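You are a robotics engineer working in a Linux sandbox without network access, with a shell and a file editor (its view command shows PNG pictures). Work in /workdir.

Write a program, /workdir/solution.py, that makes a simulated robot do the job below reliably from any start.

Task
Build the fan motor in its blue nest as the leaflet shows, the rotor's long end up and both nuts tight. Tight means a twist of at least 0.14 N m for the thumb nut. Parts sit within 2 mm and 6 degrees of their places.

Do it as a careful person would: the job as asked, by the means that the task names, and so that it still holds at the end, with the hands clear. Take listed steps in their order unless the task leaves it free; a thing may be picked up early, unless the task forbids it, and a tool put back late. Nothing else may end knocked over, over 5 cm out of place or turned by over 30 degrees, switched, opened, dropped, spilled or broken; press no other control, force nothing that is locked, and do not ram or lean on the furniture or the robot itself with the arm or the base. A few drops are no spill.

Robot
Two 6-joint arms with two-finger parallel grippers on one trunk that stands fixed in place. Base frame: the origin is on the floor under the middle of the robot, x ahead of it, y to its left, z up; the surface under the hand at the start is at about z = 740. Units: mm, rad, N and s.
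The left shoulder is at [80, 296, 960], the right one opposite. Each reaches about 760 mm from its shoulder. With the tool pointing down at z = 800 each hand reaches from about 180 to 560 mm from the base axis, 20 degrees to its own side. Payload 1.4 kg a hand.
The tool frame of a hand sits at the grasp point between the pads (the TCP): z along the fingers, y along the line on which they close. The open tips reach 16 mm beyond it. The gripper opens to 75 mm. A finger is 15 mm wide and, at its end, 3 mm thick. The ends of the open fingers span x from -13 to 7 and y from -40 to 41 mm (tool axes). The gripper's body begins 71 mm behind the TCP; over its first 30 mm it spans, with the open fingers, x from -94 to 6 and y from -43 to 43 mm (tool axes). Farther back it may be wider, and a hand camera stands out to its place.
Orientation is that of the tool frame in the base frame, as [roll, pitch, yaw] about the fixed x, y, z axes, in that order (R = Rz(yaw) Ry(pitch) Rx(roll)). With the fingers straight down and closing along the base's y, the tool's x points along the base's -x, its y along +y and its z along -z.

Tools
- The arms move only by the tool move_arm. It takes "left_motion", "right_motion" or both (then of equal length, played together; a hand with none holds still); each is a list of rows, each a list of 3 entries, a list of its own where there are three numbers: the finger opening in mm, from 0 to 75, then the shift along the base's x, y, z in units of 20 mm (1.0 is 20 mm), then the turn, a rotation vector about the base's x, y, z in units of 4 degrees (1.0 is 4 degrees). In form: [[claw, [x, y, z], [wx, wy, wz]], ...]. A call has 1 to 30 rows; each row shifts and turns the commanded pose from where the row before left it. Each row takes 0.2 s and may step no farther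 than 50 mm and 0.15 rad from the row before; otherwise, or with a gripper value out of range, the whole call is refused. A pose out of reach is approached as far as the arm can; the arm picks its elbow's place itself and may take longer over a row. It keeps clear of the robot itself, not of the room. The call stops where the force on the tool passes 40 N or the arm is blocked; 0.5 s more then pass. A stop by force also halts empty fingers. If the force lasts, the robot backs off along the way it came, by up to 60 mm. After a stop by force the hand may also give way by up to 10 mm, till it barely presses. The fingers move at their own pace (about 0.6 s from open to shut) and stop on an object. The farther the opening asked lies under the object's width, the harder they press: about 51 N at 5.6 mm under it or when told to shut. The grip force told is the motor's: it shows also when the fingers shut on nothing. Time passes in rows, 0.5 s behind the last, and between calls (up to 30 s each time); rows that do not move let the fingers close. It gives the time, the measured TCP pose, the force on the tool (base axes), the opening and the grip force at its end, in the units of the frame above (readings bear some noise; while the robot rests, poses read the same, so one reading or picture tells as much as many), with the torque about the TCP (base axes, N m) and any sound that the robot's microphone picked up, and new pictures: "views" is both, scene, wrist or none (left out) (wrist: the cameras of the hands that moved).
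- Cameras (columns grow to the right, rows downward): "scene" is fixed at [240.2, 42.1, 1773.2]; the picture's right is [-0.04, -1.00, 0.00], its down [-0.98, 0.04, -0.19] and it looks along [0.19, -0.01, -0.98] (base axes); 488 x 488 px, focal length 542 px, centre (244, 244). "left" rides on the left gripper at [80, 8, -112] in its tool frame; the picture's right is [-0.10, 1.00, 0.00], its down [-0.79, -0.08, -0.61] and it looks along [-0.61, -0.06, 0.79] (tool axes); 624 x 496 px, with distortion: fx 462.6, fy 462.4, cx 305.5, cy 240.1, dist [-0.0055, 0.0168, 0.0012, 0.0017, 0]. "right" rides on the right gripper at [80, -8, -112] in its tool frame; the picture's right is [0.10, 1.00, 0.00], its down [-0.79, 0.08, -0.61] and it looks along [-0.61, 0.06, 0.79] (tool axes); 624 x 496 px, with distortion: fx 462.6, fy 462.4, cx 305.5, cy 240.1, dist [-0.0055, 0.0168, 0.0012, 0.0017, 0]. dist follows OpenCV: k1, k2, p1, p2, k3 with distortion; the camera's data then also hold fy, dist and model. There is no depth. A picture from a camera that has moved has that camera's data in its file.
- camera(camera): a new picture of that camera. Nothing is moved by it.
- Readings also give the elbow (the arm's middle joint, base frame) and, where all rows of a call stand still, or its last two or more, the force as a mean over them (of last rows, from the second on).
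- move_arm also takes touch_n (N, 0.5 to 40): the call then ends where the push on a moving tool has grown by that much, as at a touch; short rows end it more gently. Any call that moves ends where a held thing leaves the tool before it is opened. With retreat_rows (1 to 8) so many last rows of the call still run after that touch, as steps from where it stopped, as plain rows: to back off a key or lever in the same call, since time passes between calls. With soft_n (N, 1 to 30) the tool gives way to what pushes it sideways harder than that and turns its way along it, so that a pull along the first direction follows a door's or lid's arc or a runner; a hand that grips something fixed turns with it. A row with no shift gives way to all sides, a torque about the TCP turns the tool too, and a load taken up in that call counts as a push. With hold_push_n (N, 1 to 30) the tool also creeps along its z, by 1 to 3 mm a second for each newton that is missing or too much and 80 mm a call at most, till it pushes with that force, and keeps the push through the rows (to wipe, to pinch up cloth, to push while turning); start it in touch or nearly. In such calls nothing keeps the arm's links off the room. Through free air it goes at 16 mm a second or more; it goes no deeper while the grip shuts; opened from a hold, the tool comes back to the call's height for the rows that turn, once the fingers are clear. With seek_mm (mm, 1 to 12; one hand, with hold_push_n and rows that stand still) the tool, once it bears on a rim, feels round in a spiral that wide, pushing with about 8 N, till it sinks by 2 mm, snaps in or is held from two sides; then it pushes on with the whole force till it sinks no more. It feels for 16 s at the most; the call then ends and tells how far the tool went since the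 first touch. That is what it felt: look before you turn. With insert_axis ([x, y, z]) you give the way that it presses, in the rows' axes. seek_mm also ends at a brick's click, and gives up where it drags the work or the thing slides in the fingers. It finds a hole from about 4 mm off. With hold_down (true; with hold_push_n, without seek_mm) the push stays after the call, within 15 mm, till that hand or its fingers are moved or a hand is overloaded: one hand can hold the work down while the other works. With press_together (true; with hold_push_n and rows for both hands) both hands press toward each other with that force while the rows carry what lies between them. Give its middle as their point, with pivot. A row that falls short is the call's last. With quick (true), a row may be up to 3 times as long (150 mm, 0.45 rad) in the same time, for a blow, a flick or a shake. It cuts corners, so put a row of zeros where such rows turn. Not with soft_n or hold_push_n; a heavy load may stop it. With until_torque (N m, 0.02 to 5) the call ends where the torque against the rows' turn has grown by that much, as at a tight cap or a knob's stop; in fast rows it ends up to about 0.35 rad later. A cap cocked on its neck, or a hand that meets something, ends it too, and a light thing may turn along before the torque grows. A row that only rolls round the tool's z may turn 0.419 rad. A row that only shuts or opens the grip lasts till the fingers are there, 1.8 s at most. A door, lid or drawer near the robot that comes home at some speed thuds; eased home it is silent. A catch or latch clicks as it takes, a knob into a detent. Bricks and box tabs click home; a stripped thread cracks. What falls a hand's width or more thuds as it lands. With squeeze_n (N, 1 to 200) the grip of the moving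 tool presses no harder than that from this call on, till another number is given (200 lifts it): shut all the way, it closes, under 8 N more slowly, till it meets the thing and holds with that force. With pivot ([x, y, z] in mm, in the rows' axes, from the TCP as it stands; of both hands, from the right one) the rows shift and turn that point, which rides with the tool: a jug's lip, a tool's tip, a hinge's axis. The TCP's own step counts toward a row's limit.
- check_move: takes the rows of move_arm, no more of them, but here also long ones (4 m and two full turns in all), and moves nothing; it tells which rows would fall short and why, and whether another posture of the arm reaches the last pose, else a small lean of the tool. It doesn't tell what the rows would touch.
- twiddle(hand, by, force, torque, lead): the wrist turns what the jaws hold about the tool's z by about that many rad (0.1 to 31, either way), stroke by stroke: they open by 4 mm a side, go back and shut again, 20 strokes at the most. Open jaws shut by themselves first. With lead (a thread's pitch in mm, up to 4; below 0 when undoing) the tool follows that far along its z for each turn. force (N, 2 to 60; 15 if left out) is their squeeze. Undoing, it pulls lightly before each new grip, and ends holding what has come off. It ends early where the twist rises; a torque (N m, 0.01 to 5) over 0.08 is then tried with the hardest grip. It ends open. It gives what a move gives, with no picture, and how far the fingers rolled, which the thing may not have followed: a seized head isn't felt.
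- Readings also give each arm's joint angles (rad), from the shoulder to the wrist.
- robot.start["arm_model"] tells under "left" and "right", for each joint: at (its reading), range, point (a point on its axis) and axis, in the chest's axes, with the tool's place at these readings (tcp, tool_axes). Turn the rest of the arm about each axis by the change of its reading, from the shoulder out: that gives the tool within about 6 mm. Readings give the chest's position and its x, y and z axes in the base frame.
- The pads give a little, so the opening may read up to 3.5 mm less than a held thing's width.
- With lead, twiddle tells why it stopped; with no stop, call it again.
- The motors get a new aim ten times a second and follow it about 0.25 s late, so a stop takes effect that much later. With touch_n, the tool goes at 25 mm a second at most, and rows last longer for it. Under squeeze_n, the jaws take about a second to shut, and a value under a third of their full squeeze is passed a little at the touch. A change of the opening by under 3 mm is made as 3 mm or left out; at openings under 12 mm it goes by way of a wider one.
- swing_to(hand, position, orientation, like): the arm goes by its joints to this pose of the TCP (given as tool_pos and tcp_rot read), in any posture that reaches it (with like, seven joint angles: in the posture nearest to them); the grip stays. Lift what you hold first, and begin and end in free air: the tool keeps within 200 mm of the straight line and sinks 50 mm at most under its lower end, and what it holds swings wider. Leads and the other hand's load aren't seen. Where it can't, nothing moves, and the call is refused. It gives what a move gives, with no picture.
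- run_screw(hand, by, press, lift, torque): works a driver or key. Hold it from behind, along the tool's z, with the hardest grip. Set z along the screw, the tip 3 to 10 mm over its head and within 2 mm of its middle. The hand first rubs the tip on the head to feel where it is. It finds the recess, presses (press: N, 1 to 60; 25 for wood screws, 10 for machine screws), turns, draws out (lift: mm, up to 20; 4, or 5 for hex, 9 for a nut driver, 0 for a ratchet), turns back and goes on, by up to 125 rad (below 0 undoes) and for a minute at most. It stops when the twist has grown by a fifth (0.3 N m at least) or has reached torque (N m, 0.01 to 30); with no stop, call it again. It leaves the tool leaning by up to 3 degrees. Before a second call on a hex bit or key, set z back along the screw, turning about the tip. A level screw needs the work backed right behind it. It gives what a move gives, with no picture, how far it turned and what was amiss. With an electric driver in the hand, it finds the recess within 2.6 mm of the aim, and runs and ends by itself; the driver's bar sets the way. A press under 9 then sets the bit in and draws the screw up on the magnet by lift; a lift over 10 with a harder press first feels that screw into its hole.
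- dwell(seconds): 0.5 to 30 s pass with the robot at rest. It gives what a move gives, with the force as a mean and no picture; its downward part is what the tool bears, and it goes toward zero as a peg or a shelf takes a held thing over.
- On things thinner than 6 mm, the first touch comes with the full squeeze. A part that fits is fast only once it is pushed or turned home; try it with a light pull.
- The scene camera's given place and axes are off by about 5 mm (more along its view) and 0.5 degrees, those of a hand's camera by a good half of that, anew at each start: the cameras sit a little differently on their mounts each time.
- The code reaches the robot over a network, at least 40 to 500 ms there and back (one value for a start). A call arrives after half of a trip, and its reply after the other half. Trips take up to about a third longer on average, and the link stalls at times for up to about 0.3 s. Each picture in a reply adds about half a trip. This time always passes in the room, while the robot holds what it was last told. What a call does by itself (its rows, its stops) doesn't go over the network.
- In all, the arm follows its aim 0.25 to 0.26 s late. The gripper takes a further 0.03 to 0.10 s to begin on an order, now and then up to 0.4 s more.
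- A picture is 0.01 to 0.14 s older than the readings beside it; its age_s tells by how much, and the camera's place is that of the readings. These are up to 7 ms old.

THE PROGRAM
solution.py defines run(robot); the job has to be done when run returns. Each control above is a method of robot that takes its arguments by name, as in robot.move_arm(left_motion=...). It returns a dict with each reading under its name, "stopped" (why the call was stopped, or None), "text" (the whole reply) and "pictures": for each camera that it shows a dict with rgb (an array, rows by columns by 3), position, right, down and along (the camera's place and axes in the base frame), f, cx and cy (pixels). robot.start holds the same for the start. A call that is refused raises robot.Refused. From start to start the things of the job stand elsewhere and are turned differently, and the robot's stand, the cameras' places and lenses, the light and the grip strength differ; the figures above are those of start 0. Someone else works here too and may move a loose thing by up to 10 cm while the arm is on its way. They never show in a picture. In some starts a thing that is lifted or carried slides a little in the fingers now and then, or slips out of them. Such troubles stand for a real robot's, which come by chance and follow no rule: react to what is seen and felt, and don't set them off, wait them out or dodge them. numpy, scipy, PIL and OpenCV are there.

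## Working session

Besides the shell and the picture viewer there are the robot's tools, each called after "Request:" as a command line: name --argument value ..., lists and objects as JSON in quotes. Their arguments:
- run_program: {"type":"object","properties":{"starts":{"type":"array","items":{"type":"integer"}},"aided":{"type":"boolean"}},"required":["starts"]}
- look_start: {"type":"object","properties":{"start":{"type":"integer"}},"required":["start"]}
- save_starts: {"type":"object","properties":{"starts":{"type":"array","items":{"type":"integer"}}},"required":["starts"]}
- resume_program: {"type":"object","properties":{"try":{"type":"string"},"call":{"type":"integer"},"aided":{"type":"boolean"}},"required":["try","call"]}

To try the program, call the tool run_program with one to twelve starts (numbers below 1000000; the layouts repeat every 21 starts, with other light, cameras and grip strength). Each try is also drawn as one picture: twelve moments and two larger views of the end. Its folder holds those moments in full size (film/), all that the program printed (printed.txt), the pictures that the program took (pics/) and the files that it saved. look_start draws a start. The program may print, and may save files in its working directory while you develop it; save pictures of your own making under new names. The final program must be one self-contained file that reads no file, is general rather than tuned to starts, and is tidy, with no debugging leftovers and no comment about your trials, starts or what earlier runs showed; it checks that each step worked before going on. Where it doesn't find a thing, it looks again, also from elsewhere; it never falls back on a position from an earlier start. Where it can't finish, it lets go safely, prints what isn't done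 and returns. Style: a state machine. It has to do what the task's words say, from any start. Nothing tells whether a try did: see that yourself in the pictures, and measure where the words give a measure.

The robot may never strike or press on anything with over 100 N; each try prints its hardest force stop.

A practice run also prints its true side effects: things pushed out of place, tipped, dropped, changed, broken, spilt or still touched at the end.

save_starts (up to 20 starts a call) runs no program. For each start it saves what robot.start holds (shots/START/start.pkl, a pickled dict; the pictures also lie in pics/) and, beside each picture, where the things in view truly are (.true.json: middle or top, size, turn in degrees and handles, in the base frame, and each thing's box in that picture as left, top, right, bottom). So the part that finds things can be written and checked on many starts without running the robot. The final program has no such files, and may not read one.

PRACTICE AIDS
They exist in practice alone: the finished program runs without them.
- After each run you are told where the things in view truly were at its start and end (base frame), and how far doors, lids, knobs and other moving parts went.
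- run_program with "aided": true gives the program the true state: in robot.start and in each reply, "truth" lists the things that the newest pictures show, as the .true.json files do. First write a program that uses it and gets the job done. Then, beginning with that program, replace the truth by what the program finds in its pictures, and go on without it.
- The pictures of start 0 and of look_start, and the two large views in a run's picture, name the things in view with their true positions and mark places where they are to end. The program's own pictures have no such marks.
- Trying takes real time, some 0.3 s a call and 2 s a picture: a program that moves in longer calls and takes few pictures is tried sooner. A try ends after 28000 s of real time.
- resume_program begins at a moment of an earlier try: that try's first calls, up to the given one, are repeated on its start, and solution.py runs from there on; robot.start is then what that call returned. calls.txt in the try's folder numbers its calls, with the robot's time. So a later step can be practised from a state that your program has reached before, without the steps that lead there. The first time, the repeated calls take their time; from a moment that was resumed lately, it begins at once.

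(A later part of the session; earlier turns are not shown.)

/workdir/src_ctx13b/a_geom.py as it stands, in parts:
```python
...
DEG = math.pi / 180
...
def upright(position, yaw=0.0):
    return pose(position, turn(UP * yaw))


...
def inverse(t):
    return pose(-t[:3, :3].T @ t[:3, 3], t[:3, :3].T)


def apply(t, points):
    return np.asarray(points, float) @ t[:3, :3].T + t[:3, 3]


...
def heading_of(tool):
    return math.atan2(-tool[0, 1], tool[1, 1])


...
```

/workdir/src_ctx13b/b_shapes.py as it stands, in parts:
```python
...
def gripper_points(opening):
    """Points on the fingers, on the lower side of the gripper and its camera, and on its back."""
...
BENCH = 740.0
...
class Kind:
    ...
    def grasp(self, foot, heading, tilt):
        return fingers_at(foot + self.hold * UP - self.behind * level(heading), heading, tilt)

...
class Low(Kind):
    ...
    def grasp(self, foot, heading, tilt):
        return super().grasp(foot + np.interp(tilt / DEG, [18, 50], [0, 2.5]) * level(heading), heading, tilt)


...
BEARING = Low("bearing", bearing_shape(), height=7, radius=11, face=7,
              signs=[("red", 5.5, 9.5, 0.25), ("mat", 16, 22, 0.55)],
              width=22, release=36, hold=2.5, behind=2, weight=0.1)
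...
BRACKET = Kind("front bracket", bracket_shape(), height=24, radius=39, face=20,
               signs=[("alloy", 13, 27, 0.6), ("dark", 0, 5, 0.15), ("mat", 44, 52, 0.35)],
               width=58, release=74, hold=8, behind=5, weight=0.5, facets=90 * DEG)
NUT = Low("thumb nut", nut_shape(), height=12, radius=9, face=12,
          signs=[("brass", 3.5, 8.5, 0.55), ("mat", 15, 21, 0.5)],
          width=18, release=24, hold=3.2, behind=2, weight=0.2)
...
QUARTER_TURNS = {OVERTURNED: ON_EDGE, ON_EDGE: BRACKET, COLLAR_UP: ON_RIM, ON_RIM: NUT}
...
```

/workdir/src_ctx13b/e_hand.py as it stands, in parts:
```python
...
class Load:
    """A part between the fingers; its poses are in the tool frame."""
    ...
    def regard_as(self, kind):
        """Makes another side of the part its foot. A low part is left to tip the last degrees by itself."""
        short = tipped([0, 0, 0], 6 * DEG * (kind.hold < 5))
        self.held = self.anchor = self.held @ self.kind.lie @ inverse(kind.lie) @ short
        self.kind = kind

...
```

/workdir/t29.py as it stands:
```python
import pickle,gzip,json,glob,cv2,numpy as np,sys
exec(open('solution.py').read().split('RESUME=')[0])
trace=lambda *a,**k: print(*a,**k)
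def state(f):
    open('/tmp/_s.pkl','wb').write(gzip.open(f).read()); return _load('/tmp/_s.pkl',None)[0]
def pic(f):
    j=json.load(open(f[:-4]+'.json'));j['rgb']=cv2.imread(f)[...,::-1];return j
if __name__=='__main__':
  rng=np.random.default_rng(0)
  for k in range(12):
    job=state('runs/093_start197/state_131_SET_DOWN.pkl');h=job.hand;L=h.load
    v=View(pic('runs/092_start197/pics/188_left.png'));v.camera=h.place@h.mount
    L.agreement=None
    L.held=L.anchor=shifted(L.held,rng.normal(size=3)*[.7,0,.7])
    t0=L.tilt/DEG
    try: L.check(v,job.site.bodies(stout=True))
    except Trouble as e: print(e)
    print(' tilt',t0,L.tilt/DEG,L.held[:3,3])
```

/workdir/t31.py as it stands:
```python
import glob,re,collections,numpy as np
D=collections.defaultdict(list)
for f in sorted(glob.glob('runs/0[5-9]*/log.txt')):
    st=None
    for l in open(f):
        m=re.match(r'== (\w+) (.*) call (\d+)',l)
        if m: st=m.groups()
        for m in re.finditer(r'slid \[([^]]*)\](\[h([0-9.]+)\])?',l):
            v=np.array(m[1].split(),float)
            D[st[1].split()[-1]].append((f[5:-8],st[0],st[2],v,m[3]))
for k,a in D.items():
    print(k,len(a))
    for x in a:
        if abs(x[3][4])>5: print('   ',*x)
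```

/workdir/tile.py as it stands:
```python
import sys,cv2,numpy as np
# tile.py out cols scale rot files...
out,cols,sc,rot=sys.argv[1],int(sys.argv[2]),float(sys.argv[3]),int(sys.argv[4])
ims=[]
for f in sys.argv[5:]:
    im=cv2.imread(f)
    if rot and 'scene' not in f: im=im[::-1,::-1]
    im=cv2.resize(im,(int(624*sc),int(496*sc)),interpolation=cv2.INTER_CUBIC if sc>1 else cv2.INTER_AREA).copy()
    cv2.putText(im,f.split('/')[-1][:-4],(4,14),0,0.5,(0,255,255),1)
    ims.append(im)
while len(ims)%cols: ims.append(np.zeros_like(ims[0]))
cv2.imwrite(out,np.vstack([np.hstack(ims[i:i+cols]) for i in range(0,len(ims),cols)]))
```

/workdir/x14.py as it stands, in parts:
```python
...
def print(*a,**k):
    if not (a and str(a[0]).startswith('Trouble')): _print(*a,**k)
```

```bash
cd /workdir && python t31.py | cut -c1-150 | awk '/^[a-z]/{k=$1;print;next} k!="bearing"&&k!="nut"{print}' | head -90; cat runs/092_start205/printed.txt; tail -n +1 runs/092_start205/calls.txt | wc -l; ls runs/092_start205/pics/*.png | xargs -n1 basename | tr '\n' ' '
```

```text
bracket 12
nut 133
stator 15
    050_start93 SET_DOWN 115 [ 2.93 -0.08  2.14 -0.02  5.76  0.12] 0.59
    057_start108 PICK 155 [ 4.05 -0.87  5.63  0.   11.14  0.  ] 0.70
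    058_start114 PICK 70 [3.5  0.14 0.5  0.05 8.16 0.13] 0.62
    071_start135 PICK 62 [ 4.    0.04  0.22  0.09  6.8  -0.02] 0.64
    087_start193 INSERT 81 [ 4.86 -0.13 -6.63  0.   28.61 -0.1 ] 0.53
    087_start193 SET_DOWN 191 [13.86  0.3   2.22 -0.09 26.24 -0.09] None
bearing 10
rotor 146
    059_start115 RAISE_ROTOR 115 [  3.31  -0.61   9.08  -0.4  -16.98  -0.37] None
    059_start115 SET_DOWN 122 [ 2.79 -0.44  8.58 -0.83 -5.01  0.09] None
    059_start115 SET_DOWN 149 [ -0.34  -0.31  -1.11  -0.34 -10.03   0.04] None
    059_start115 RAISE_ROTOR 169 [-2.46  0.2  -6.59  0.26 -8.87 -0.08] None
    059_start115 SET_DOWN 176 [-2.4   0.04 -6.3   0.33 -8.67 -0.09] None
    064_start115 RAISE_ROTOR 115 [ 25.4   -0.18 -11.86   0.18  20.1    0.32] 0.90
    065_start21 RAISE_ROTOR 45 [-30.54   0.42   8.53   0.21 -20.91   0.55] 0.55
    065_start22 RAISE_ROTOR 43 [-35.93   0.31  -2.31   0.49 -23.55   0.76] 0.53
    065_start22 RAISE_ROTOR 117 [11.94 -0.1  -3.54 -0.17  7.91  0.26] 0.90
    065_start22 RAISE_ROTOR 161 [12.19 -0.67 -0.67  0.44  8.28 -0.35] 0.47
    065_start22 RAISE_ROTOR 193 [-11.29   0.34   1.93   0.3   -6.66   0.14] 0.79
    065_start22 RAISE_ROTOR 241 [ 6.4  -0.05 -3.53  0.11  5.45 -0.07] 0.87
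    065_start24 RAISE_ROTOR 46 [ 8.8  -0.15 -4.62  0.29  7.46 -0.65] 0.93
    065_start24 RAISE_ROTOR 105 [ 9.53 -0.13 -4.48 -0.26  7.94  0.9 ] 0.91
    065_start24 RAISE_ROTOR 148 [ 7.4   0.06 -6.28  0.18  5.64 -0.39] 0.90
    065_start26 RAISE_ROTOR 49 [ 6.87  0.35 -4.82 -0.29  5.6   0.39] 0.89
    065_start27 RAISE_ROTOR 58 [14.04  0.14 -8.14 -0.   11.33 -0.04] 0.90
    065_start27 RAISE_ROTOR 102 [ 5.49 -0.23 -5.22 -0.26  6.86  0.45] 0.85
    065_start27 RAISE_ROTOR 145 [ 8.48 -0.03 -1.79 -0.07  6.14  0.09] 0.88
    065_start29 RAISE_ROTOR 42 [ 2.102e+01 -2.600e-01 -3.086e+01  1.600e-01  2.552e+01  3.000e-02] 0.66
    065_start29 RAISE_ROTOR 86 [ 9.32 -0.   -4.86  0.23  7.11 -0.32] 0.93
    065_start29 RAISE_ROTOR 157 [ 35.89   0.12 -18.64  -0.04  27.53   0.26] 0.85
    065_start29 RAISE_ROTOR 212 [ 28.8    0.36 -27.08  -0.21  27.13  -0.09] 0.79
    066_start21 RAISE_ROTOR 44 [-35.29  -0.3   -0.28  -0.36 -20.96  -0.63] 0.76
    066_start21 RAISE_ROTOR 100 [-47.66  -0.12   2.96   0.44 -31.33   1.09] 0.72
    066_start23 RAISE_ROTOR 48 [-19.58   0.83  14.55   0.32 -16.76   0.64] 0.79
    066_start23 RAISE_ROTOR 83 [21.17 -0.33 -5.76  0.06 15.09  0.36] 0.90
    066_start23 RAISE_ROTOR 120 [20.97 -0.25 -9.6   0.07 16.16  0.19] 0.91
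    066_start23 RAISE_ROTOR 171 [-3.798e+01  2.000e-02  3.480e+00 -0.000e+00 -2.473e+01 -8.000e-02] 0.81
    066_start24 RAISE_ROTOR 42 [16.89  0.28 -8.    0.1  14.86 -1.26] 0.83
    066_start26 RAISE_ROTOR 43 [-26.94  -0.62   6.7   -0.11 -19.64  -0.65] 0.63
    066_start33 RAISE_ROTOR 42 [-36.95   0.79   4.2    0.14 -24.86   1.11] 0.74
    066_start33 RAISE_ROTOR 87 [22.94 -0.24 -4.76 -0.29 16.84  1.02] 0.80
    066_start33 RAISE_ROTOR 123 [ 3.940e+01 -1.500e-01 -2.593e+01  7.000e-02  3.282e+01 -1.000e-02] 0.76
    066_start33 RAISE_ROTOR 155 [12.11 -0.04  2.21  0.22  8.49 -0.22] 0.90
    066_start33 RAISE_ROTOR 216 [-56.59  -0.27  -1.44  -0.65 -32.14  -1.49] 0.70
    068_start21 RAISE_ROTOR 47 [-46.33   0.17   3.02   0.1  -31.12   0.31] 0.75
    068_start22 RAISE_ROTOR 100 [13.44 -0.44 -1.57  0.39  9.48 -0.39] 0.89
    068_start22 RAISE_ROTOR 147 [ 7.96 -0.03 -2.37  0.22  5.63 -0.17] 0.89
    068_start29 RAISE_ROTOR 92 [13.16  0.   -5.   -0.19 10.46  0.57] 0.86
    068_start29 RAISE_ROTOR 141 [ 7.16  0.03 -5.07 -0.11  6.67  0.12] 0.86
    068_start33 RAISE_ROTOR 42 [-46.3   -0.21   2.4    0.21 -29.4   -0.16] 0.76
    069_start21 RAISE_ROTOR 46 [-49.06   0.33   7.56   0.29 -28.48   1.01] 0.71
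    069_start21 RAISE_ROTOR 76 [-6.667e+01 -7.000e-02 -1.580e+00 -5.000e-02 -3.454e+01  2.900e-01] None
    069_start21 SET_DOWN 85 [-62.11   0.13 -13.49   0.39 -37.11   0.83] None
    069_start21 RAISE_ROTOR 115 [-3.994e+01 -1.000e-01  3.820e+00  1.100e-01 -2.699e+01  2.000e-02] 0.73
    069_start21 RAISE_ROTOR 164 [ 9.23  0.08 -4.62  0.15  7.3  -0.18] 0.82
    069_start28 RAISE_ROTOR 47 [ 4.47  0.42 -4.48  0.13  7.32 -1.17] 0.81
    069_start33 RAISE_ROTOR 138 [ 9.65 -0.03 -3.5  -0.02  7.76  0.1 ] 0.87
    071_start139 RAISE_ROTOR 116 [ 8.06  0.01 -3.39  0.19  5.88 -0.16] 0.88
    071_start139 RAISE_ROTOR 162 [ 6.91  0.   -4.3  -0.61  6.63  0.7 ] 0.88
    071_start144 PICK 106 [28.16 -0.64  3.71  0.4  21.2  -0.35] None
    071_start144 SET_DOWN 115 [30.2  -0.38 -5.47  0.24 26.07 -0.37] None
    071_start144 RAISE_ROTOR 134 [12.75 -0.06 -3.7  -0.07  9.77  0.16] 0.91
    082_start126 RAISE_ROTOR 60 [-3.331e+01  1.090e+00  3.570e+00  2.000e-02 -2.111e+01  1.140e+00] 0.65
    082_start126 RAISE_ROTOR 165 [ 6.46 -0.11 -0.59 -0.16  5.2   0.17] 0.91
    082_start127 RAISE_ROTOR 59 [-6.005e+01 -1.800e-01  1.380e+00  7.000e-02 -3.121e+01  5.000e-02] 0.47
    082_start127 RAISE_ROTOR 143 [ 6.22  0.04 -3.14  0.21  5.14 -0.17] 0.88
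    082_start127 RAISE_ROTOR 207 [-47.75   0.43   2.43   0.06 -31.01   0.61] 0.75
    082_start129 RAISE_ROTOR 59 [ 28.32  -0.17 -17.07   0.14  22.83  -0.43] 0.95
    082_start130 RAISE_ROTOR 60 [-3.536e+01  5.600e-01  1.592e+01 -4.500e-01 -2.659e+01 -3.000e-02] 0.80
    082_start130 RAISE_ROTOR 166 [-6.216e+01 -2.500e-01 -3.240e+00  2.000e-02 -3.431e+01 -3.000e-01] 0.52
    082_start131 RAISE_ROTOR 61 [-6.483e+01 -4.100e-01  1.500e+00  3.000e-02 -3.379e+01 -7.900e-01] None
    082_start131 SET_DOWN 71 [-65.12  -0.14  -6.43  -0.13 -39.69  -0.71] None
    082_start131 RAISE_ROTOR 119 [ 8.52 -0.14 -2.54 -0.35  5.6   0.35] 0.84
    082_start132 RAISE_ROTOR 88 [ 8.74 -0.01 -1.62 -0.16  6.64  0.3 ] 0.92
    082_start132 RAISE_ROTOR 152 [10.69  0.16  0.42  0.12  8.51 -0.1 ] 0.89
    082_start133 RAISE_ROTOR 150 [ 14.73  -0.07 -10.31   0.2   13.09  -0.54] 0.88
    082_start133 RAISE_ROTOR 226 [ 6.8  -0.08 -3.24  0.11  6.7  -0.1 ] 0.89
    082_start134 RAISE_ROTOR 58 [-41.84   0.15   1.57   0.19 -28.57   0.77] 0.84
    082_start134 RAISE_ROTOR 163 [ 7.44 -0.1  -1.48 -0.    5.93  0.04] 0.91
    082_start135 RAISE_ROTOR 59 [13.34 -0.37 -5.5  -0.04 11.17  0.54] 0.90
    082_start136 RAISE_ROTOR 60 [ 9.13 -0.13 -0.1   0.38  7.6  -0.36] 0.89
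    082_start136 RAISE_ROTOR 124 [15.53 -0.17 -5.75  0.28 12.28 -0.47] 0.88
    082_start137 RAISE_ROTOR 104 [14.89  0.04 -9.16  0.13 12.81 -0.28] 0.90
    082_start137 RAISE_ROTOR 169 [ 1.249e+01 -1.000e-02 -4.240e+00  1.500e-01  1.009e+01 -2.900e-01] 0.92
    087_start189 RAISE_ROTOR 182 [ 6.74  0.03 -3.34 -0.52  7.76  0.73] 0.89
    087_start189 RAISE_ROTOR 255 [ 8.82  0.01 -3.21  0.56  6.66 -0.65] 0.89
Trouble: a pose is out of the left arm's reach.
Trouble: stopped in row 5 (right hand): the held thing left the tool; the commanded pose is now the measured one.
Trouble: a pose is out of the left arm's reach.
Trouble: a pose is out of the left arm's reach.
Trouble: a pose is out of the left arm's reach.
Trouble: a pose is out of the left arm's reach.
Trouble: a pose is out of the left arm's reach.
Trouble: a pose is out of the left arm's reach.
Trouble: a pose is out of the left arm's reach.
The first nut holds a twist of 0.26 N m.
The second nut holds a twist of 0.28 N m.
The motor is built and both nuts are tight.
739
000_left.png 000_right.png 000_scene.png 003_scene.png 004_left.png 005_left.png 007_left.png 008_left.png 010_left.png 013_right.png 014_right.png 016_right.png 017_right.png 019_right.png 020_right.png 022_right.png 023_left.png 024_left.png 026_left.png 029_left.png 031_left.png 032_left.png 035_left.png 038_left.png 040_left.png 041_left.png 043_left.png 044_left.png 045_left.png 047_left.png 055_left.png 057_left.png 062_left.png 070_left.png 071_left.png 072_left.png 074_left.png 082_left.png 084_left.png 085_left.png 086_left.png 089_right.png 090_right.png 091_left.png 093_left.png 094_left.png 096_left.png 100_left.png 101_left.png 102_left.png 104_left.png 105_left.png 106_left.png 107_left.png 108_left.png 110_left.png 111_left.png 118_left.png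 119_left.png 120_left.png 122_left.png 124_right.png 125_right.png 126_left.png 128_left.png 129_left.png 131_left.png 134_left.png 135_left.png 137_left.png 138_left.png 139_left.png 140_left.png 141_left.png 142_left.png 144_left.png 145_left.png 151_left.png 153_left.png 154_left.png 155_left.png 157_right.png 158_right.png 160_left.png 161_left.png 162_left.png 166_left.png 170_left.png 173_left.png 174_left.png 175_left.png 176_left.png 178_left.png 179_left.png 180_left.png 181_left.png 182_left.png 183_left.png 184_left.png 186_left.png 187_left.png 188_left.png 189_left.png 190_left.png 191_left.png 192_left.png 193_left.png 195_left.png 196_left.png 197_left.png 198_left.png 199_left.png 206_left.png 207_left.png 208_left.png 209_left.png 211_right.png 212_right.png 213_left.png 217_left.png 218_left.png 219_left.png 220_left.png 223_right.png 224_right.png 225_right.png 226_right.png 227_right.png 230_right.png 235_right.png 236_right.png 237_right.png 238_left.png 239_left.png 241_left.png 243_right.png 244_right.png 245_right.png 247_right.png 250_right.png 257_right.png 262_right.png 263_right.png 265_left.png 266_left.png 267_left.png 269_left.png 270_left.png 272_left.png 274_left.png 277_left.png 278_left.png 279_left.png 280_left.png 289_left.png 290_left.png 298_left.png 303_left.png 305_left.png 306_left.png 308_right.png 309_right.png 310_left.png 311_left.png 312_left.png 315_left.png 318_left.png 319_left.png 320_left.png 321_left.png 322_left.png 323_left.png 324_left.png 325_left.png 326_left.png 333_left.png 334_left.png 335_left.png 336_left.png 338_right.png 339_right.png 340_left.png 341_left.png 342_left.png 345_left.png 349_left.png 350_left.png 351_left.png 352_left.png 353_left.png 354_left.png 355_left.png 356_left.png 357_left.png 360_left.png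 361_left.png 362_left.png 363_left.png 364_left.png 365_left.png 369_left.png 370_left.png 371_left.png 375_left.png 377_left.png 378_left.png 380_left.png 383_left.png 389_left.png 395_left.png 402_left.png 409_left.png 415_left.png 421_left.png 429_left.png 434_left.png 440_left.png 445_left.png 452_left.png 458_left.png 463_left.png 470_left.png 477_left.png 483_left.png 495_left.png 501_left.png 508_left.png 516_left.png 522_left.png 530_left.png 537_left.png 543_left.png 550_left.png 556_left.png 563_left.png 570_left.png 577_left.png 583_left.png 589_left.png 596_left.png 606_left.png 607_left.png 608_left.png 609_left.png 611_right.png 612_right.png 613_right.png 614_right.png 615_right.png 620_right.png 623_right.png 630_right.png 635_right.png 636_right.png 637_left.png 638_left.png 639_left.png 641_left.png 642_left.png 643_left.png 649_left.png 652_left.png 653_left.png 654_left.png 655_left.png 656_left.png 657_left.png 662_left.png 664_left.png 665_left.png 667_left.png 670_left.png 676_left.png 685_left.png 691_left.png 697_left.png 702_left.png 708_left.png 714_left.png 722_left.png 727_left.png 733_left.png 738_left.png 751_left.png 756_left.png 763_left.png 769_left.png 775_left.png 781_left.png 787_left.png 793_left.png 804_left.png 
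```

View /workdir/runs/092_start205/film.png

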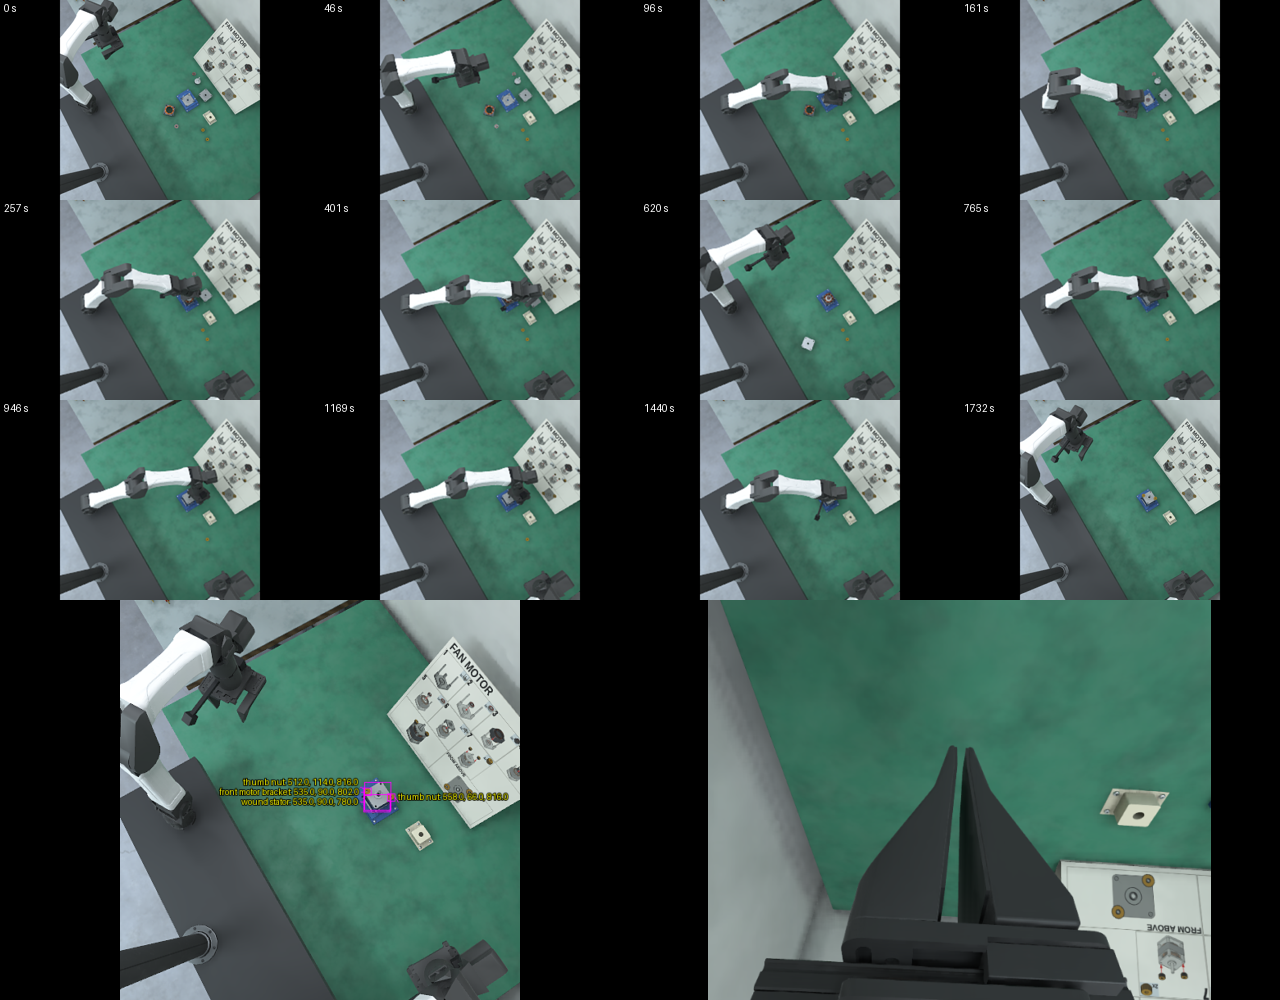

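```bash
cd /workdir && P=runs/092_start205/pics; python tile.py tmp/a.png 5 0.55 1 $P/213_left.png $P/217_left.png $P/341_left.png $P/342_left.png $P/345_left.png $P/349_left.png $P/350_left.png $P/351_left.png $P/352_left.png $P/353_left.png $P/356_left.png $P/357_left.png $P/360_left.png $P/361_left.png $P/365_left.png; python - <<'E'
import json,glob
for n in (213,217,340,341,342,345,349,350,351,352,353,354,355,356,357,360,361,362,363,364,365,369):
    j=json.load(open(f'/workdir/runs/092_start205/pics/{n}_left.json'));print(n,j['position'],j['along'])
E
```

```text
213 [471.6, 41.4, 860.8] [0.9563, 0.0493, -0.2883]
217 [404.6, 106.5, 948.5] [0.8438, -0.1435, -0.5171]
340 [388.7, -6.5, 856.9] [0.7292, -0.6294, -0.2685]
341 [402.9, -11.4, 822.9] [0.7321, -0.6239, -0.2734]
342 [406.0, -15.6, 812.1] [0.7313, -0.6252, -0.2727]
345 [406.1, -15.3, 808.5] [0.7332, -0.6254, -0.2668]
349 [405.4, -13.7, 827.1] [0.73, -0.6256, -0.2752]
350 [437.3, 121.6, 927.6] [0.8695, -0.4103, -0.2754]
351 [435.3, 121.1, 898.7] [0.8679, -0.4132, -0.2758]
352 [434.6, 121.5, 884.7] [0.8677, -0.4129, -0.277]
353 [435.8, 120.9, 881.8] [0.8708, -0.4161, -0.262]
354 [435.5, 120.8, 882.5] [0.8694, -0.4128, -0.2716]
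355 [435.6, 120.9, 883.3] [0.8686, -0.4135, -0.2731]
356 [435.5, 121.0, 883.6] [0.8679, -0.4142, -0.2742]
357 [435.7, 121.2, 882.8] [0.8676, -0.4151, -0.2738]
360 [435.5, 121.5, 886.2] [0.8672, -0.4128, -0.2786]
361 [436.3, 120.9, 881.5] [0.8719, -0.4151, -0.2598]
362 [435.8, 120.9, 881.6] [0.8717, -0.4133, -0.2635]
363 [435.6, 121.2, 881.9] [0.8701, -0.4139, -0.2674]
364 [435.1, 121.5, 882.9] [0.8689, -0.4133, -0.2726]
365 [435.3, 121.7, 882.4] [0.8689, -0.4137, -0.2719]
369 [434.4, 120.4, 885.4] [0.8709, -0.4117, -0.2684]
```

View /workdir/tmp/a.png

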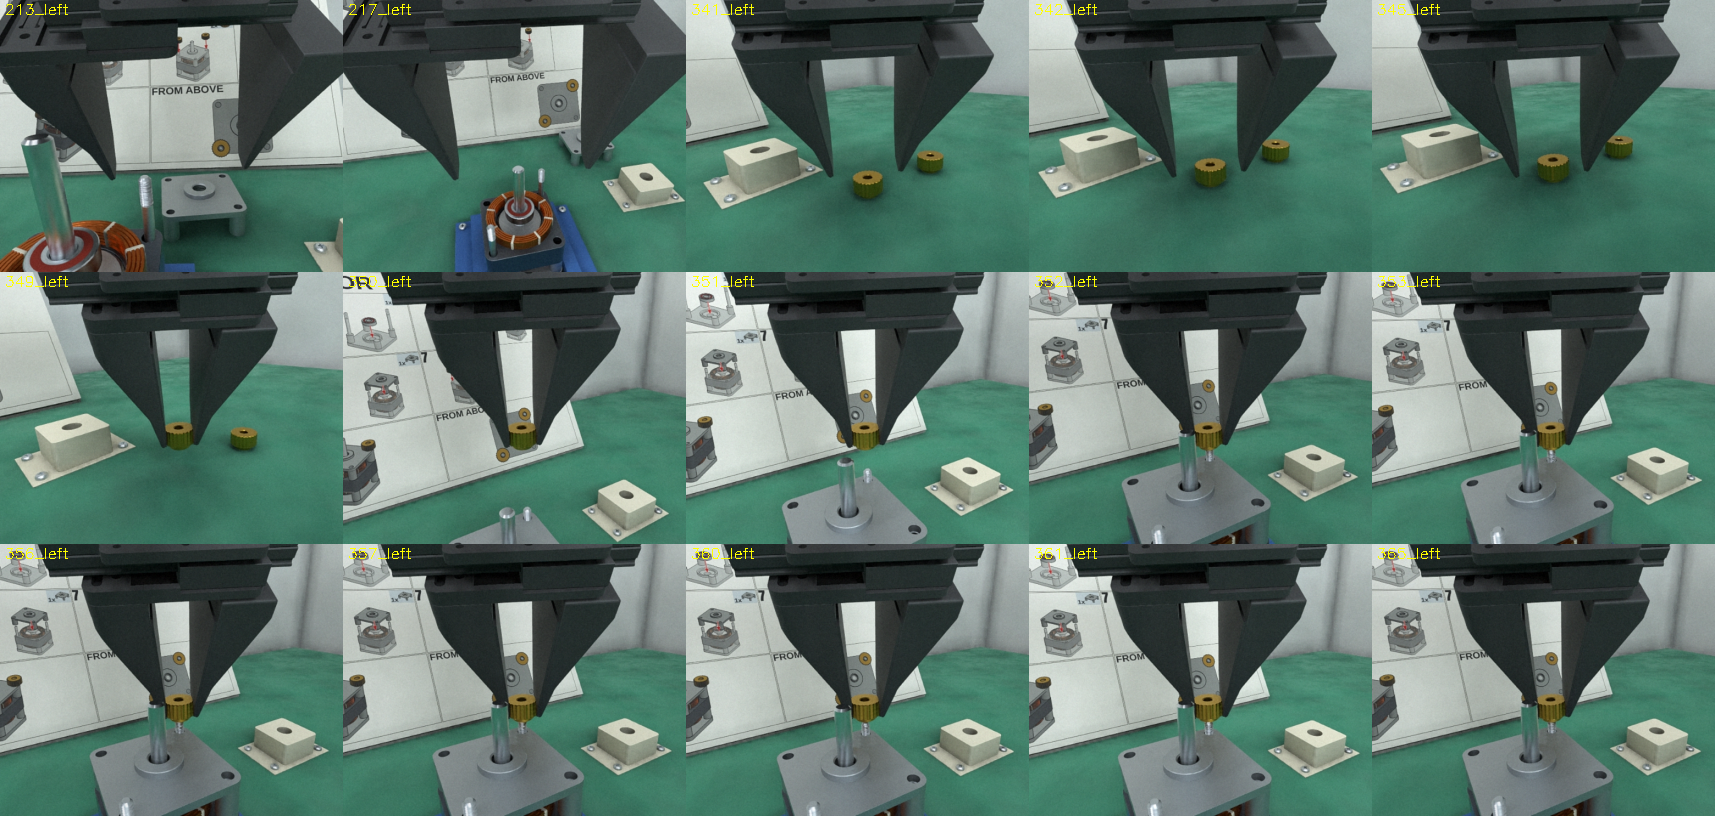

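```bash
cd /workdir && python - <<'E'
import json,glob,os
for f in sorted(glob.glob('/workdir/runs/092_start205/pics/*.json')):
    n=int(os.path.basename(f)[:3])
    if 211<=n<=340 or 365<=n<=410:
        j=json.load(open(f));print(os.path.basename(f),j['position'],j['along'])
E
P=runs/092_start205/pics; python tile.py tmp/a.png 6 0.45 1 $P/22[5-9]*.png $P/23[0-9]*.png $P/24[3-9]*.png $P/25*.png $P/26[9]*.png $P/27*.png $P/28*.png $P/29*.png
```

```text
211_right.json [240.1, -237.9, 1078.1] [0.6046, 0.3146, -0.7317]
212_right.json [251.2, -307.9, 1079.6] [0.6748, 0.0587, -0.7357]
213_left.json [471.6, 41.4, 860.8] [0.9563, 0.0493, -0.2883]
217_left.json [404.6, 106.5, 948.5] [0.8438, -0.1435, -0.5171]
218_left.json [247.5, 327.4, 1081.2] [0.6843, 0.0151, -0.729]
219_left.json [246.6, 261.4, 1077.3] [0.6404, -0.2232, -0.7349]
220_left.json [221.6, 200.3, 1078.5] [0.527, -0.4286, -0.7338]
223_right.json [239.1, -235.6, 1076.7] [0.6037, 0.3098, -0.7345]
224_right.json [250.5, -310.3, 1077.0] [0.6724, 0.0518, -0.7384]
225_right.json [506.9, -48.4, 821.1] [0.9896, 0.1187, -0.0817]
226_right.json [523.0, -43.1, 798.7] [0.9896, 0.1152, -0.0861]
227_right.json [529.0, -47.6, 775.9] [0.9898, 0.106, -0.095]
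230_right.json [530.6, -47.1, 792.0] [0.9904, 0.1039, -0.0916]
235_right.json [392.8, 8.2, 929.4] [0.8117, 0.3968, -0.4286]
236_right.json [243.4, -238.3, 1081.2] [0.6041, 0.3171, -0.7311]
237_right.json [249.1, -309.3, 1079.4] [0.673, 0.0583, -0.7373]
238_left.json [248.7, 327.2, 1082.4] [0.6894, 0.0093, -0.7243]
239_left.json [247.9, 261.9, 1079.5] [0.6487, -0.2225, -0.7278]
241_left.json [222.9, 202.2, 1077.2] [0.524, -0.4261, -0.7375]
243_right.json [511.9, -51.5, 807.3] [0.9906, 0.1339, -0.0287]
244_right.json [521.2, -50.1, 786.2] [0.9912, 0.1284, -0.0315]
245_right.json [526.8, -51.2, 764.7] [0.9925, 0.1184, -0.0283]
247_right.json [528.8, -50.2, 763.2] [0.9926, 0.1189, -0.0223]
250_right.json [529.2, -51.0, 778.7] [0.9932, 0.1144, -0.0231]
257_right.json [269.9, -112.3, 763.0] [0.6601, 0.7511, 0.0075]
262_right.json [238.0, -235.7, 1077.5] [0.6045, 0.3013, -0.7375]
263_right.json [250.4, -308.9, 1077.0] [0.6703, 0.0535, -0.7401]
265_left.json [246.7, 327.3, 1077.1] [0.6793, 0.0118, -0.7338]
266_left.json [246.6, 262.0, 1078.6] [0.6405, -0.2211, -0.7354]
267_left.json [222.1, 200.2, 1078.3] [0.5302, -0.4256, -0.7333]
269_left.json [274.0, 97.8, 890.8] [0.5366, -0.6616, -0.5238]
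270_left.json [285.6, 89.1, 869.7] [0.5406, -0.6565, -0.5261]
272_left.json [287.9, 84.0, 848.1] [0.5375, -0.6592, -0.5258]
274_left.json [288.5, 84.4, 844.9] [0.5361, -0.6579, -0.5288]
277_left.json [293.1, 81.7, 866.7] [0.5427, -0.6659, -0.5119]
278_left.json [423.0, 97.8, 965.7] [0.847, -0.0633, -0.5277]
279_left.json [426.2, 94.6, 950.5] [0.8152, -0.0585, -0.5762]
280_left.json [435.0, 94.6, 951.8] [0.7664, -0.0584, -0.6396]
289_left.json [413.5, 100.8, 980.9] [0.7584, -0.0599, -0.649]
290_left.json [432.0, 90.7, 960.7] [0.7664, -0.0627, -0.6393]
298_left.json [248.4, 19.8, 866.4] [0.4077, -0.6639, -0.627]
303_left.json [247.2, 329.9, 1078.7] [0.6873, 0.0146, -0.7262]
305_left.json [245.9, 260.5, 1077.7] [0.6392, -0.2215, -0.7365]
306_left.json [221.9, 200.1, 1079.6] [0.5315, -0.4307, -0.7294]
308_right.json [239.5, -238.6, 1077.7] [0.6001, 0.3197, -0.7332]
309_right.json [250.8, -308.5, 1077.4] [0.6747, 0.0544, -0.7361]
310_left.json [227.1, 48.4, 891.5] [0.4438, -0.7282, -0.5222]
311_left.json [238.4, 34.5, 870.6] [0.4481, -0.7232, -0.5255]
312_left.json [240.3, 32.3, 847.9] [0.4499, -0.7222, -0.5254]
315_left.json [240.1, 32.4, 844.7] [0.4501, -0.7227, -0.5245]
318_left.json [241.0, 32.0, 865.5] [0.4501, -0.7205, -0.5276]
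319_left.json [535.5, 208.1, 965.0] [-0.0113, -0.843, -0.5378]
320_left.json [538.5, 204.7, 939.0] [-0.0328, -0.8408, -0.5405]
321_left.json [541.3, 204.2, 932.9] [-0.0435, -0.8476, -0.5288]
322_left.json [540.3, 203.2, 926.8] [-0.0474, -0.8435, -0.535]
323_left.json [541.3, 203.1, 919.5] [-0.0479, -0.8445, -0.5335]
324_left.json [540.8, 203.8, 910.2] [-0.0447, -0.8445, -0.5337]
325_left.json [539.9, 203.9, 896.9] [-0.0423, -0.8447, -0.5336]
326_left.json [540.0, 204.6, 893.6] [-0.0376, -0.8457, -0.5323]
333_left.json [417.0, 146.6, 951.0] [0.761, -0.3893, -0.5189]
334_left.json [246.8, 327.1, 1079.3] [0.6798, 0.012, -0.7333]
335_left.json [248.1, 260.7, 1077.4] [0.6422, -0.2159, -0.7355]
336_left.json [220.5, 200.1, 1079.8] [0.5231, -0.4258, -0.7383]
338_right.json [240.5, -236.4, 1078.2] [0.601, 0.3194, -0.7327]
339_right.json [251.1, -307.4, 1077.5] [0.6702, 0.056, -0.74]
340_left.json [388.7, -6.5, 856.9] [0.7292, -0.6294, -0.2685]
365_left.json [435.3, 121.7, 882.4] [0.8689, -0.4137, -0.2719]
369_left.json [434.4, 120.4, 885.4] [0.8709, -0.4117, -0.2684]
370_left.json [433.2, 118.7, 882.8] [0.8699, -0.4107, -0.2731]
371_left.json [433.3, 120.2, 880.5] [0.8681, -0.4111, -0.2782]
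375_left.json [428.1, 130.4, 941.3] [0.8014, -0.4261, -0.4196]
377_left.json [476.5, 163.4, 936.8] [0.5704, -0.7189, -0.3973]
378_left.json [475.6, 163.4, 911.7] [0.5686, -0.7178, -0.402]
380_left.json [549.9, 192.7, 898.4] [0.0566, -0.9116, -0.4072]
383_left.json [431.7, 85.2, 900.7] [0.8949, -0.1651, -0.4145]
389_left.json [432.5, 85.0, 898.7] [0.8953, -0.1615, -0.4152]
395_left.json [432.6, 86.1, 899.4] [0.8972, -0.1629, -0.4104]
402_left.json [432.1, 85.7, 900.7] [0.9007, -0.1669, -0.4011]
409_left.json [430.9, 85.2, 898.3] [0.8963, -0.1626, -0.4125]
```

View /workdir/tmp/a.png

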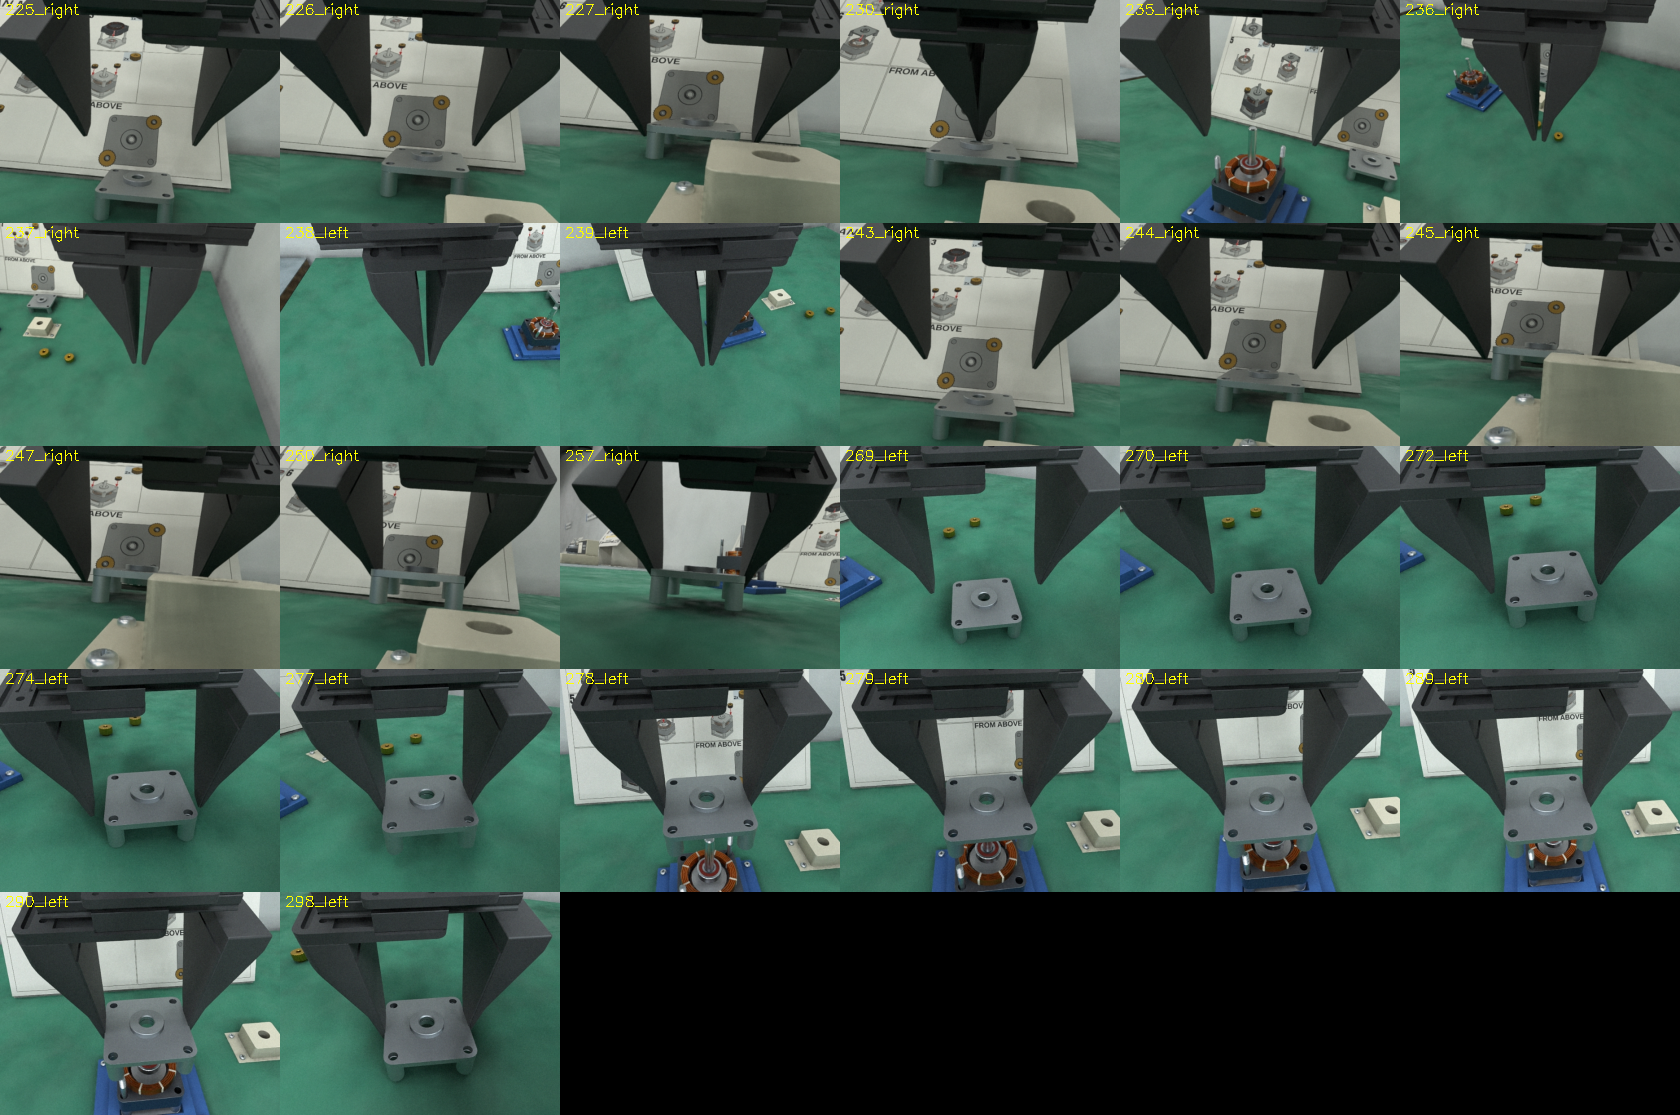

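```bash
cd /workdir && sed -n 1,140p src/a_geom.py
```

```text
"""Builds the fan motor in its nest: bearing, stator, rotor, bearing, front bracket and two thumb nuts.

The arms are soft and their readings are off, so every move is steered by the hand cameras: models of the
nest and the parts are fitted to the edges in the pictures, and each hand learns its own errors from them.
`Job`, at the end, is the state machine. For each step of the leaflet it charts the bench, picks the part,
fits it and looks whether it is home; a step that goes wrong is taken up again from what is then seen.
"""

import collections
import contextlib
import enum
import functools
import itertools
import math

import cv2
import numpy as np
from scipy.linalg import block_diag
from scipy.spatial import ConvexHull
from scipy.spatial.transform import Rotation

# ---------------------------------------------------------------------------------------------
# Poses (4 x 4 matrices, mm)
# ---------------------------------------------------------------------------------------------

DEG = math.pi / 180
UP = np.array([0.0, 0.0, 1.0])


def pose(position=(0, 0, 0), rotation=None):
    t = np.eye(4)
    t[:3, 3] = position
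    if rotation is not None:
        t[:3, :3] = rotation
    return t


def turn(rotvec):
    return cv2.Rodrigues(np.asarray(rotvec, float))[0]


def rotvec(rotation):
    return Rotation.from_matrix(rotation).as_rotvec()


def upright(position, yaw=0.0):
    return pose(position, turn(UP * yaw))


def tipped(position, pitch):
    return pose(position, turn([0, pitch, 0]))


def inverse(t):
    return pose(-t[:3, :3].T @ t[:3, 3], t[:3, :3].T)


def apply(t, points):
    return np.asarray(points, float) @ t[:3, :3].T + t[:3, 3]


def shifted(t, shift):
    return pose(t[:3, 3] + shift, t[:3, :3])


def nudged(t, step):
    """The pose shifted by step[:3] and turned about its own origin by step[3:], in outer axes."""
    return pose(t[:3, 3] + step[:3], turn(step[3:]) @ t[:3, :3])


def difference(a, b):
    """The step that nudges b onto a."""
    return np.r_[a[:3, 3] - b[:3, 3], rotvec(a[:3, :3] @ b[:3, :3].T)]


def separation(a, b):
    """About how far the points of a small thing differ between two poses."""
    return float(np.linalg.norm(difference(a, b) * [1, 1, 1, 40, 40, 40]))


def yaw_of(t):
    return math.atan2(t[1, 0], t[0, 0])


def lean_of(t):
    return math.acos(np.clip(t[2, 2], -1, 1))


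def wrap(angle, period=2 * math.pi):
    return (angle + period / 2) % period - period / 2


def unit(v):
    return v / np.maximum(np.linalg.norm(v, axis=-1, keepdims=True), 1e-9)


def level(heading):
    return np.array([math.cos(heading), math.sin(heading), 0.0])


def heading_of(tool):
    return math.atan2(-tool[0, 1], tool[1, 1])


def tilt_of(tool):
    return math.atan2(-tool[2, 0], -tool[2, 2])


def tool_axes(heading, tilt):
    """Fingers down, closing level, their tips swung out by `tilt` toward `heading`."""
    return turn(UP * heading) @ turn([0, -tilt, 0]) @ np.diag([-1.0, 1.0, -1.0])


# ---------------------------------------------------------------------------------------------
# Shapes: solids that hide things, and edges to be found in pictures
# ---------------------------------------------------------------------------------------------


class Prism:
    """An upright cylinder or square block, with a round or square bore if one is given."""

    def __init__(self, half, z, centre=(0, 0), bore=0.0, square=False, square_bore=False):
        self.half = np.ones(2) * half
        self.z = z
        self.centre = np.array(centre, float)
        self.bore = bore
        self.square = square
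        self.square_bore = square_bore

    def moved(self, shift):
        return Prism(self.half, np.add(self.z, shift[2]), self.centre + shift[:2], self.bore, self.square,
                     self.square_bore)

    def hides(self, points, eye):
        ray = eye - points
        dz = np.where(np.abs(ray[:, 2]) < 1e-6, 1e-6, ray[:, 2])
        ends = (np.array(self.z)[:, None] - points[:, 2]) / dz
        near, far = np.maximum(ends.min(0), 0), np.minimum(ends.max(0), 1)
        a = points[:, :2] + near[:, None] * ray[:, :2] - self.centre
        run = (far - near)[:, None] * ray[:, :2] + 1e-9
```

```bash
cd /workdir && cat > t32.py <<'E'
from t29 import *
for kind,tilts in ((NUT,(46,50,54,-34,-40)),(BEARING,(46,50,54,69)),(BRACKET,(50,54))):
    for t in tilts:
        g=kind.grasp(np.array([400,0,BENCH]),0,t*DEG);P=gripper_points(kind.width);b=apply(g,P[P[:,2]<-60]);low=b[b[:,2].argmin()]
        print(kind.name,t,low-[400,0,BENCH])
class H: pass
for a,b in QUARTER_TURNS.items():
    for t in a.tilts:
        h=H();foot=np.array([400,0,BENCH]);h.place=a.grasp(foot,0,t);L=Load(h,a,upright(foot,0));L.regard_as(b)
        g=upright(foot,-heading_of(inverse(L.held)))@inverse(L.held);P=gripper_points(b.width);B=apply(g,P[P[:,2]<-60]);low=B[B[:,2].argmin()]
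        print(a.name,round(t/DEG),round(L.tilt/DEG),low-foot)
E
python t32.py
```

```text
thumb nut 46 [-155.37  -24.     21.72]
thumb nut 50 [-155.98  -24.     10.83]
thumb nut 54 [-156.13  -24.     -0.11]
thumb nut -34 [130.19 -45.    19.46]
thumb nut -40 [131.17 -45.     5.55]
bearing 46 [-155.37  -24.     21.02]
bearing 50 [-155.98  -24.     10.13]
bearing 54 [-156.13  -24.     -0.81]
bearing 69 [-161.06  -24.    -42.73]
front bracket 50 [-161.48  -24.     15.63]
front bracket 54 [-161.63  -24.      4.69]
overturned bracket 46 -44 [131.46 -45.    43.06]
overturned bracket 50 -40 [131.62 -45.    52.35]
overturned bracket 54 -36 [131.13 -45.    61.64]
tipped bracket 46 -44 [130.01 -45.    11.06]
tipped bracket 50 -40 [130.17 -45.    20.35]
tipped bracket 54 -36 [129.68 -45.    29.64]
overturned nut 50 -34 [129.1  -45.    23.68]
tipped nut 50 -34 [126.08 -45.    24.67]
```

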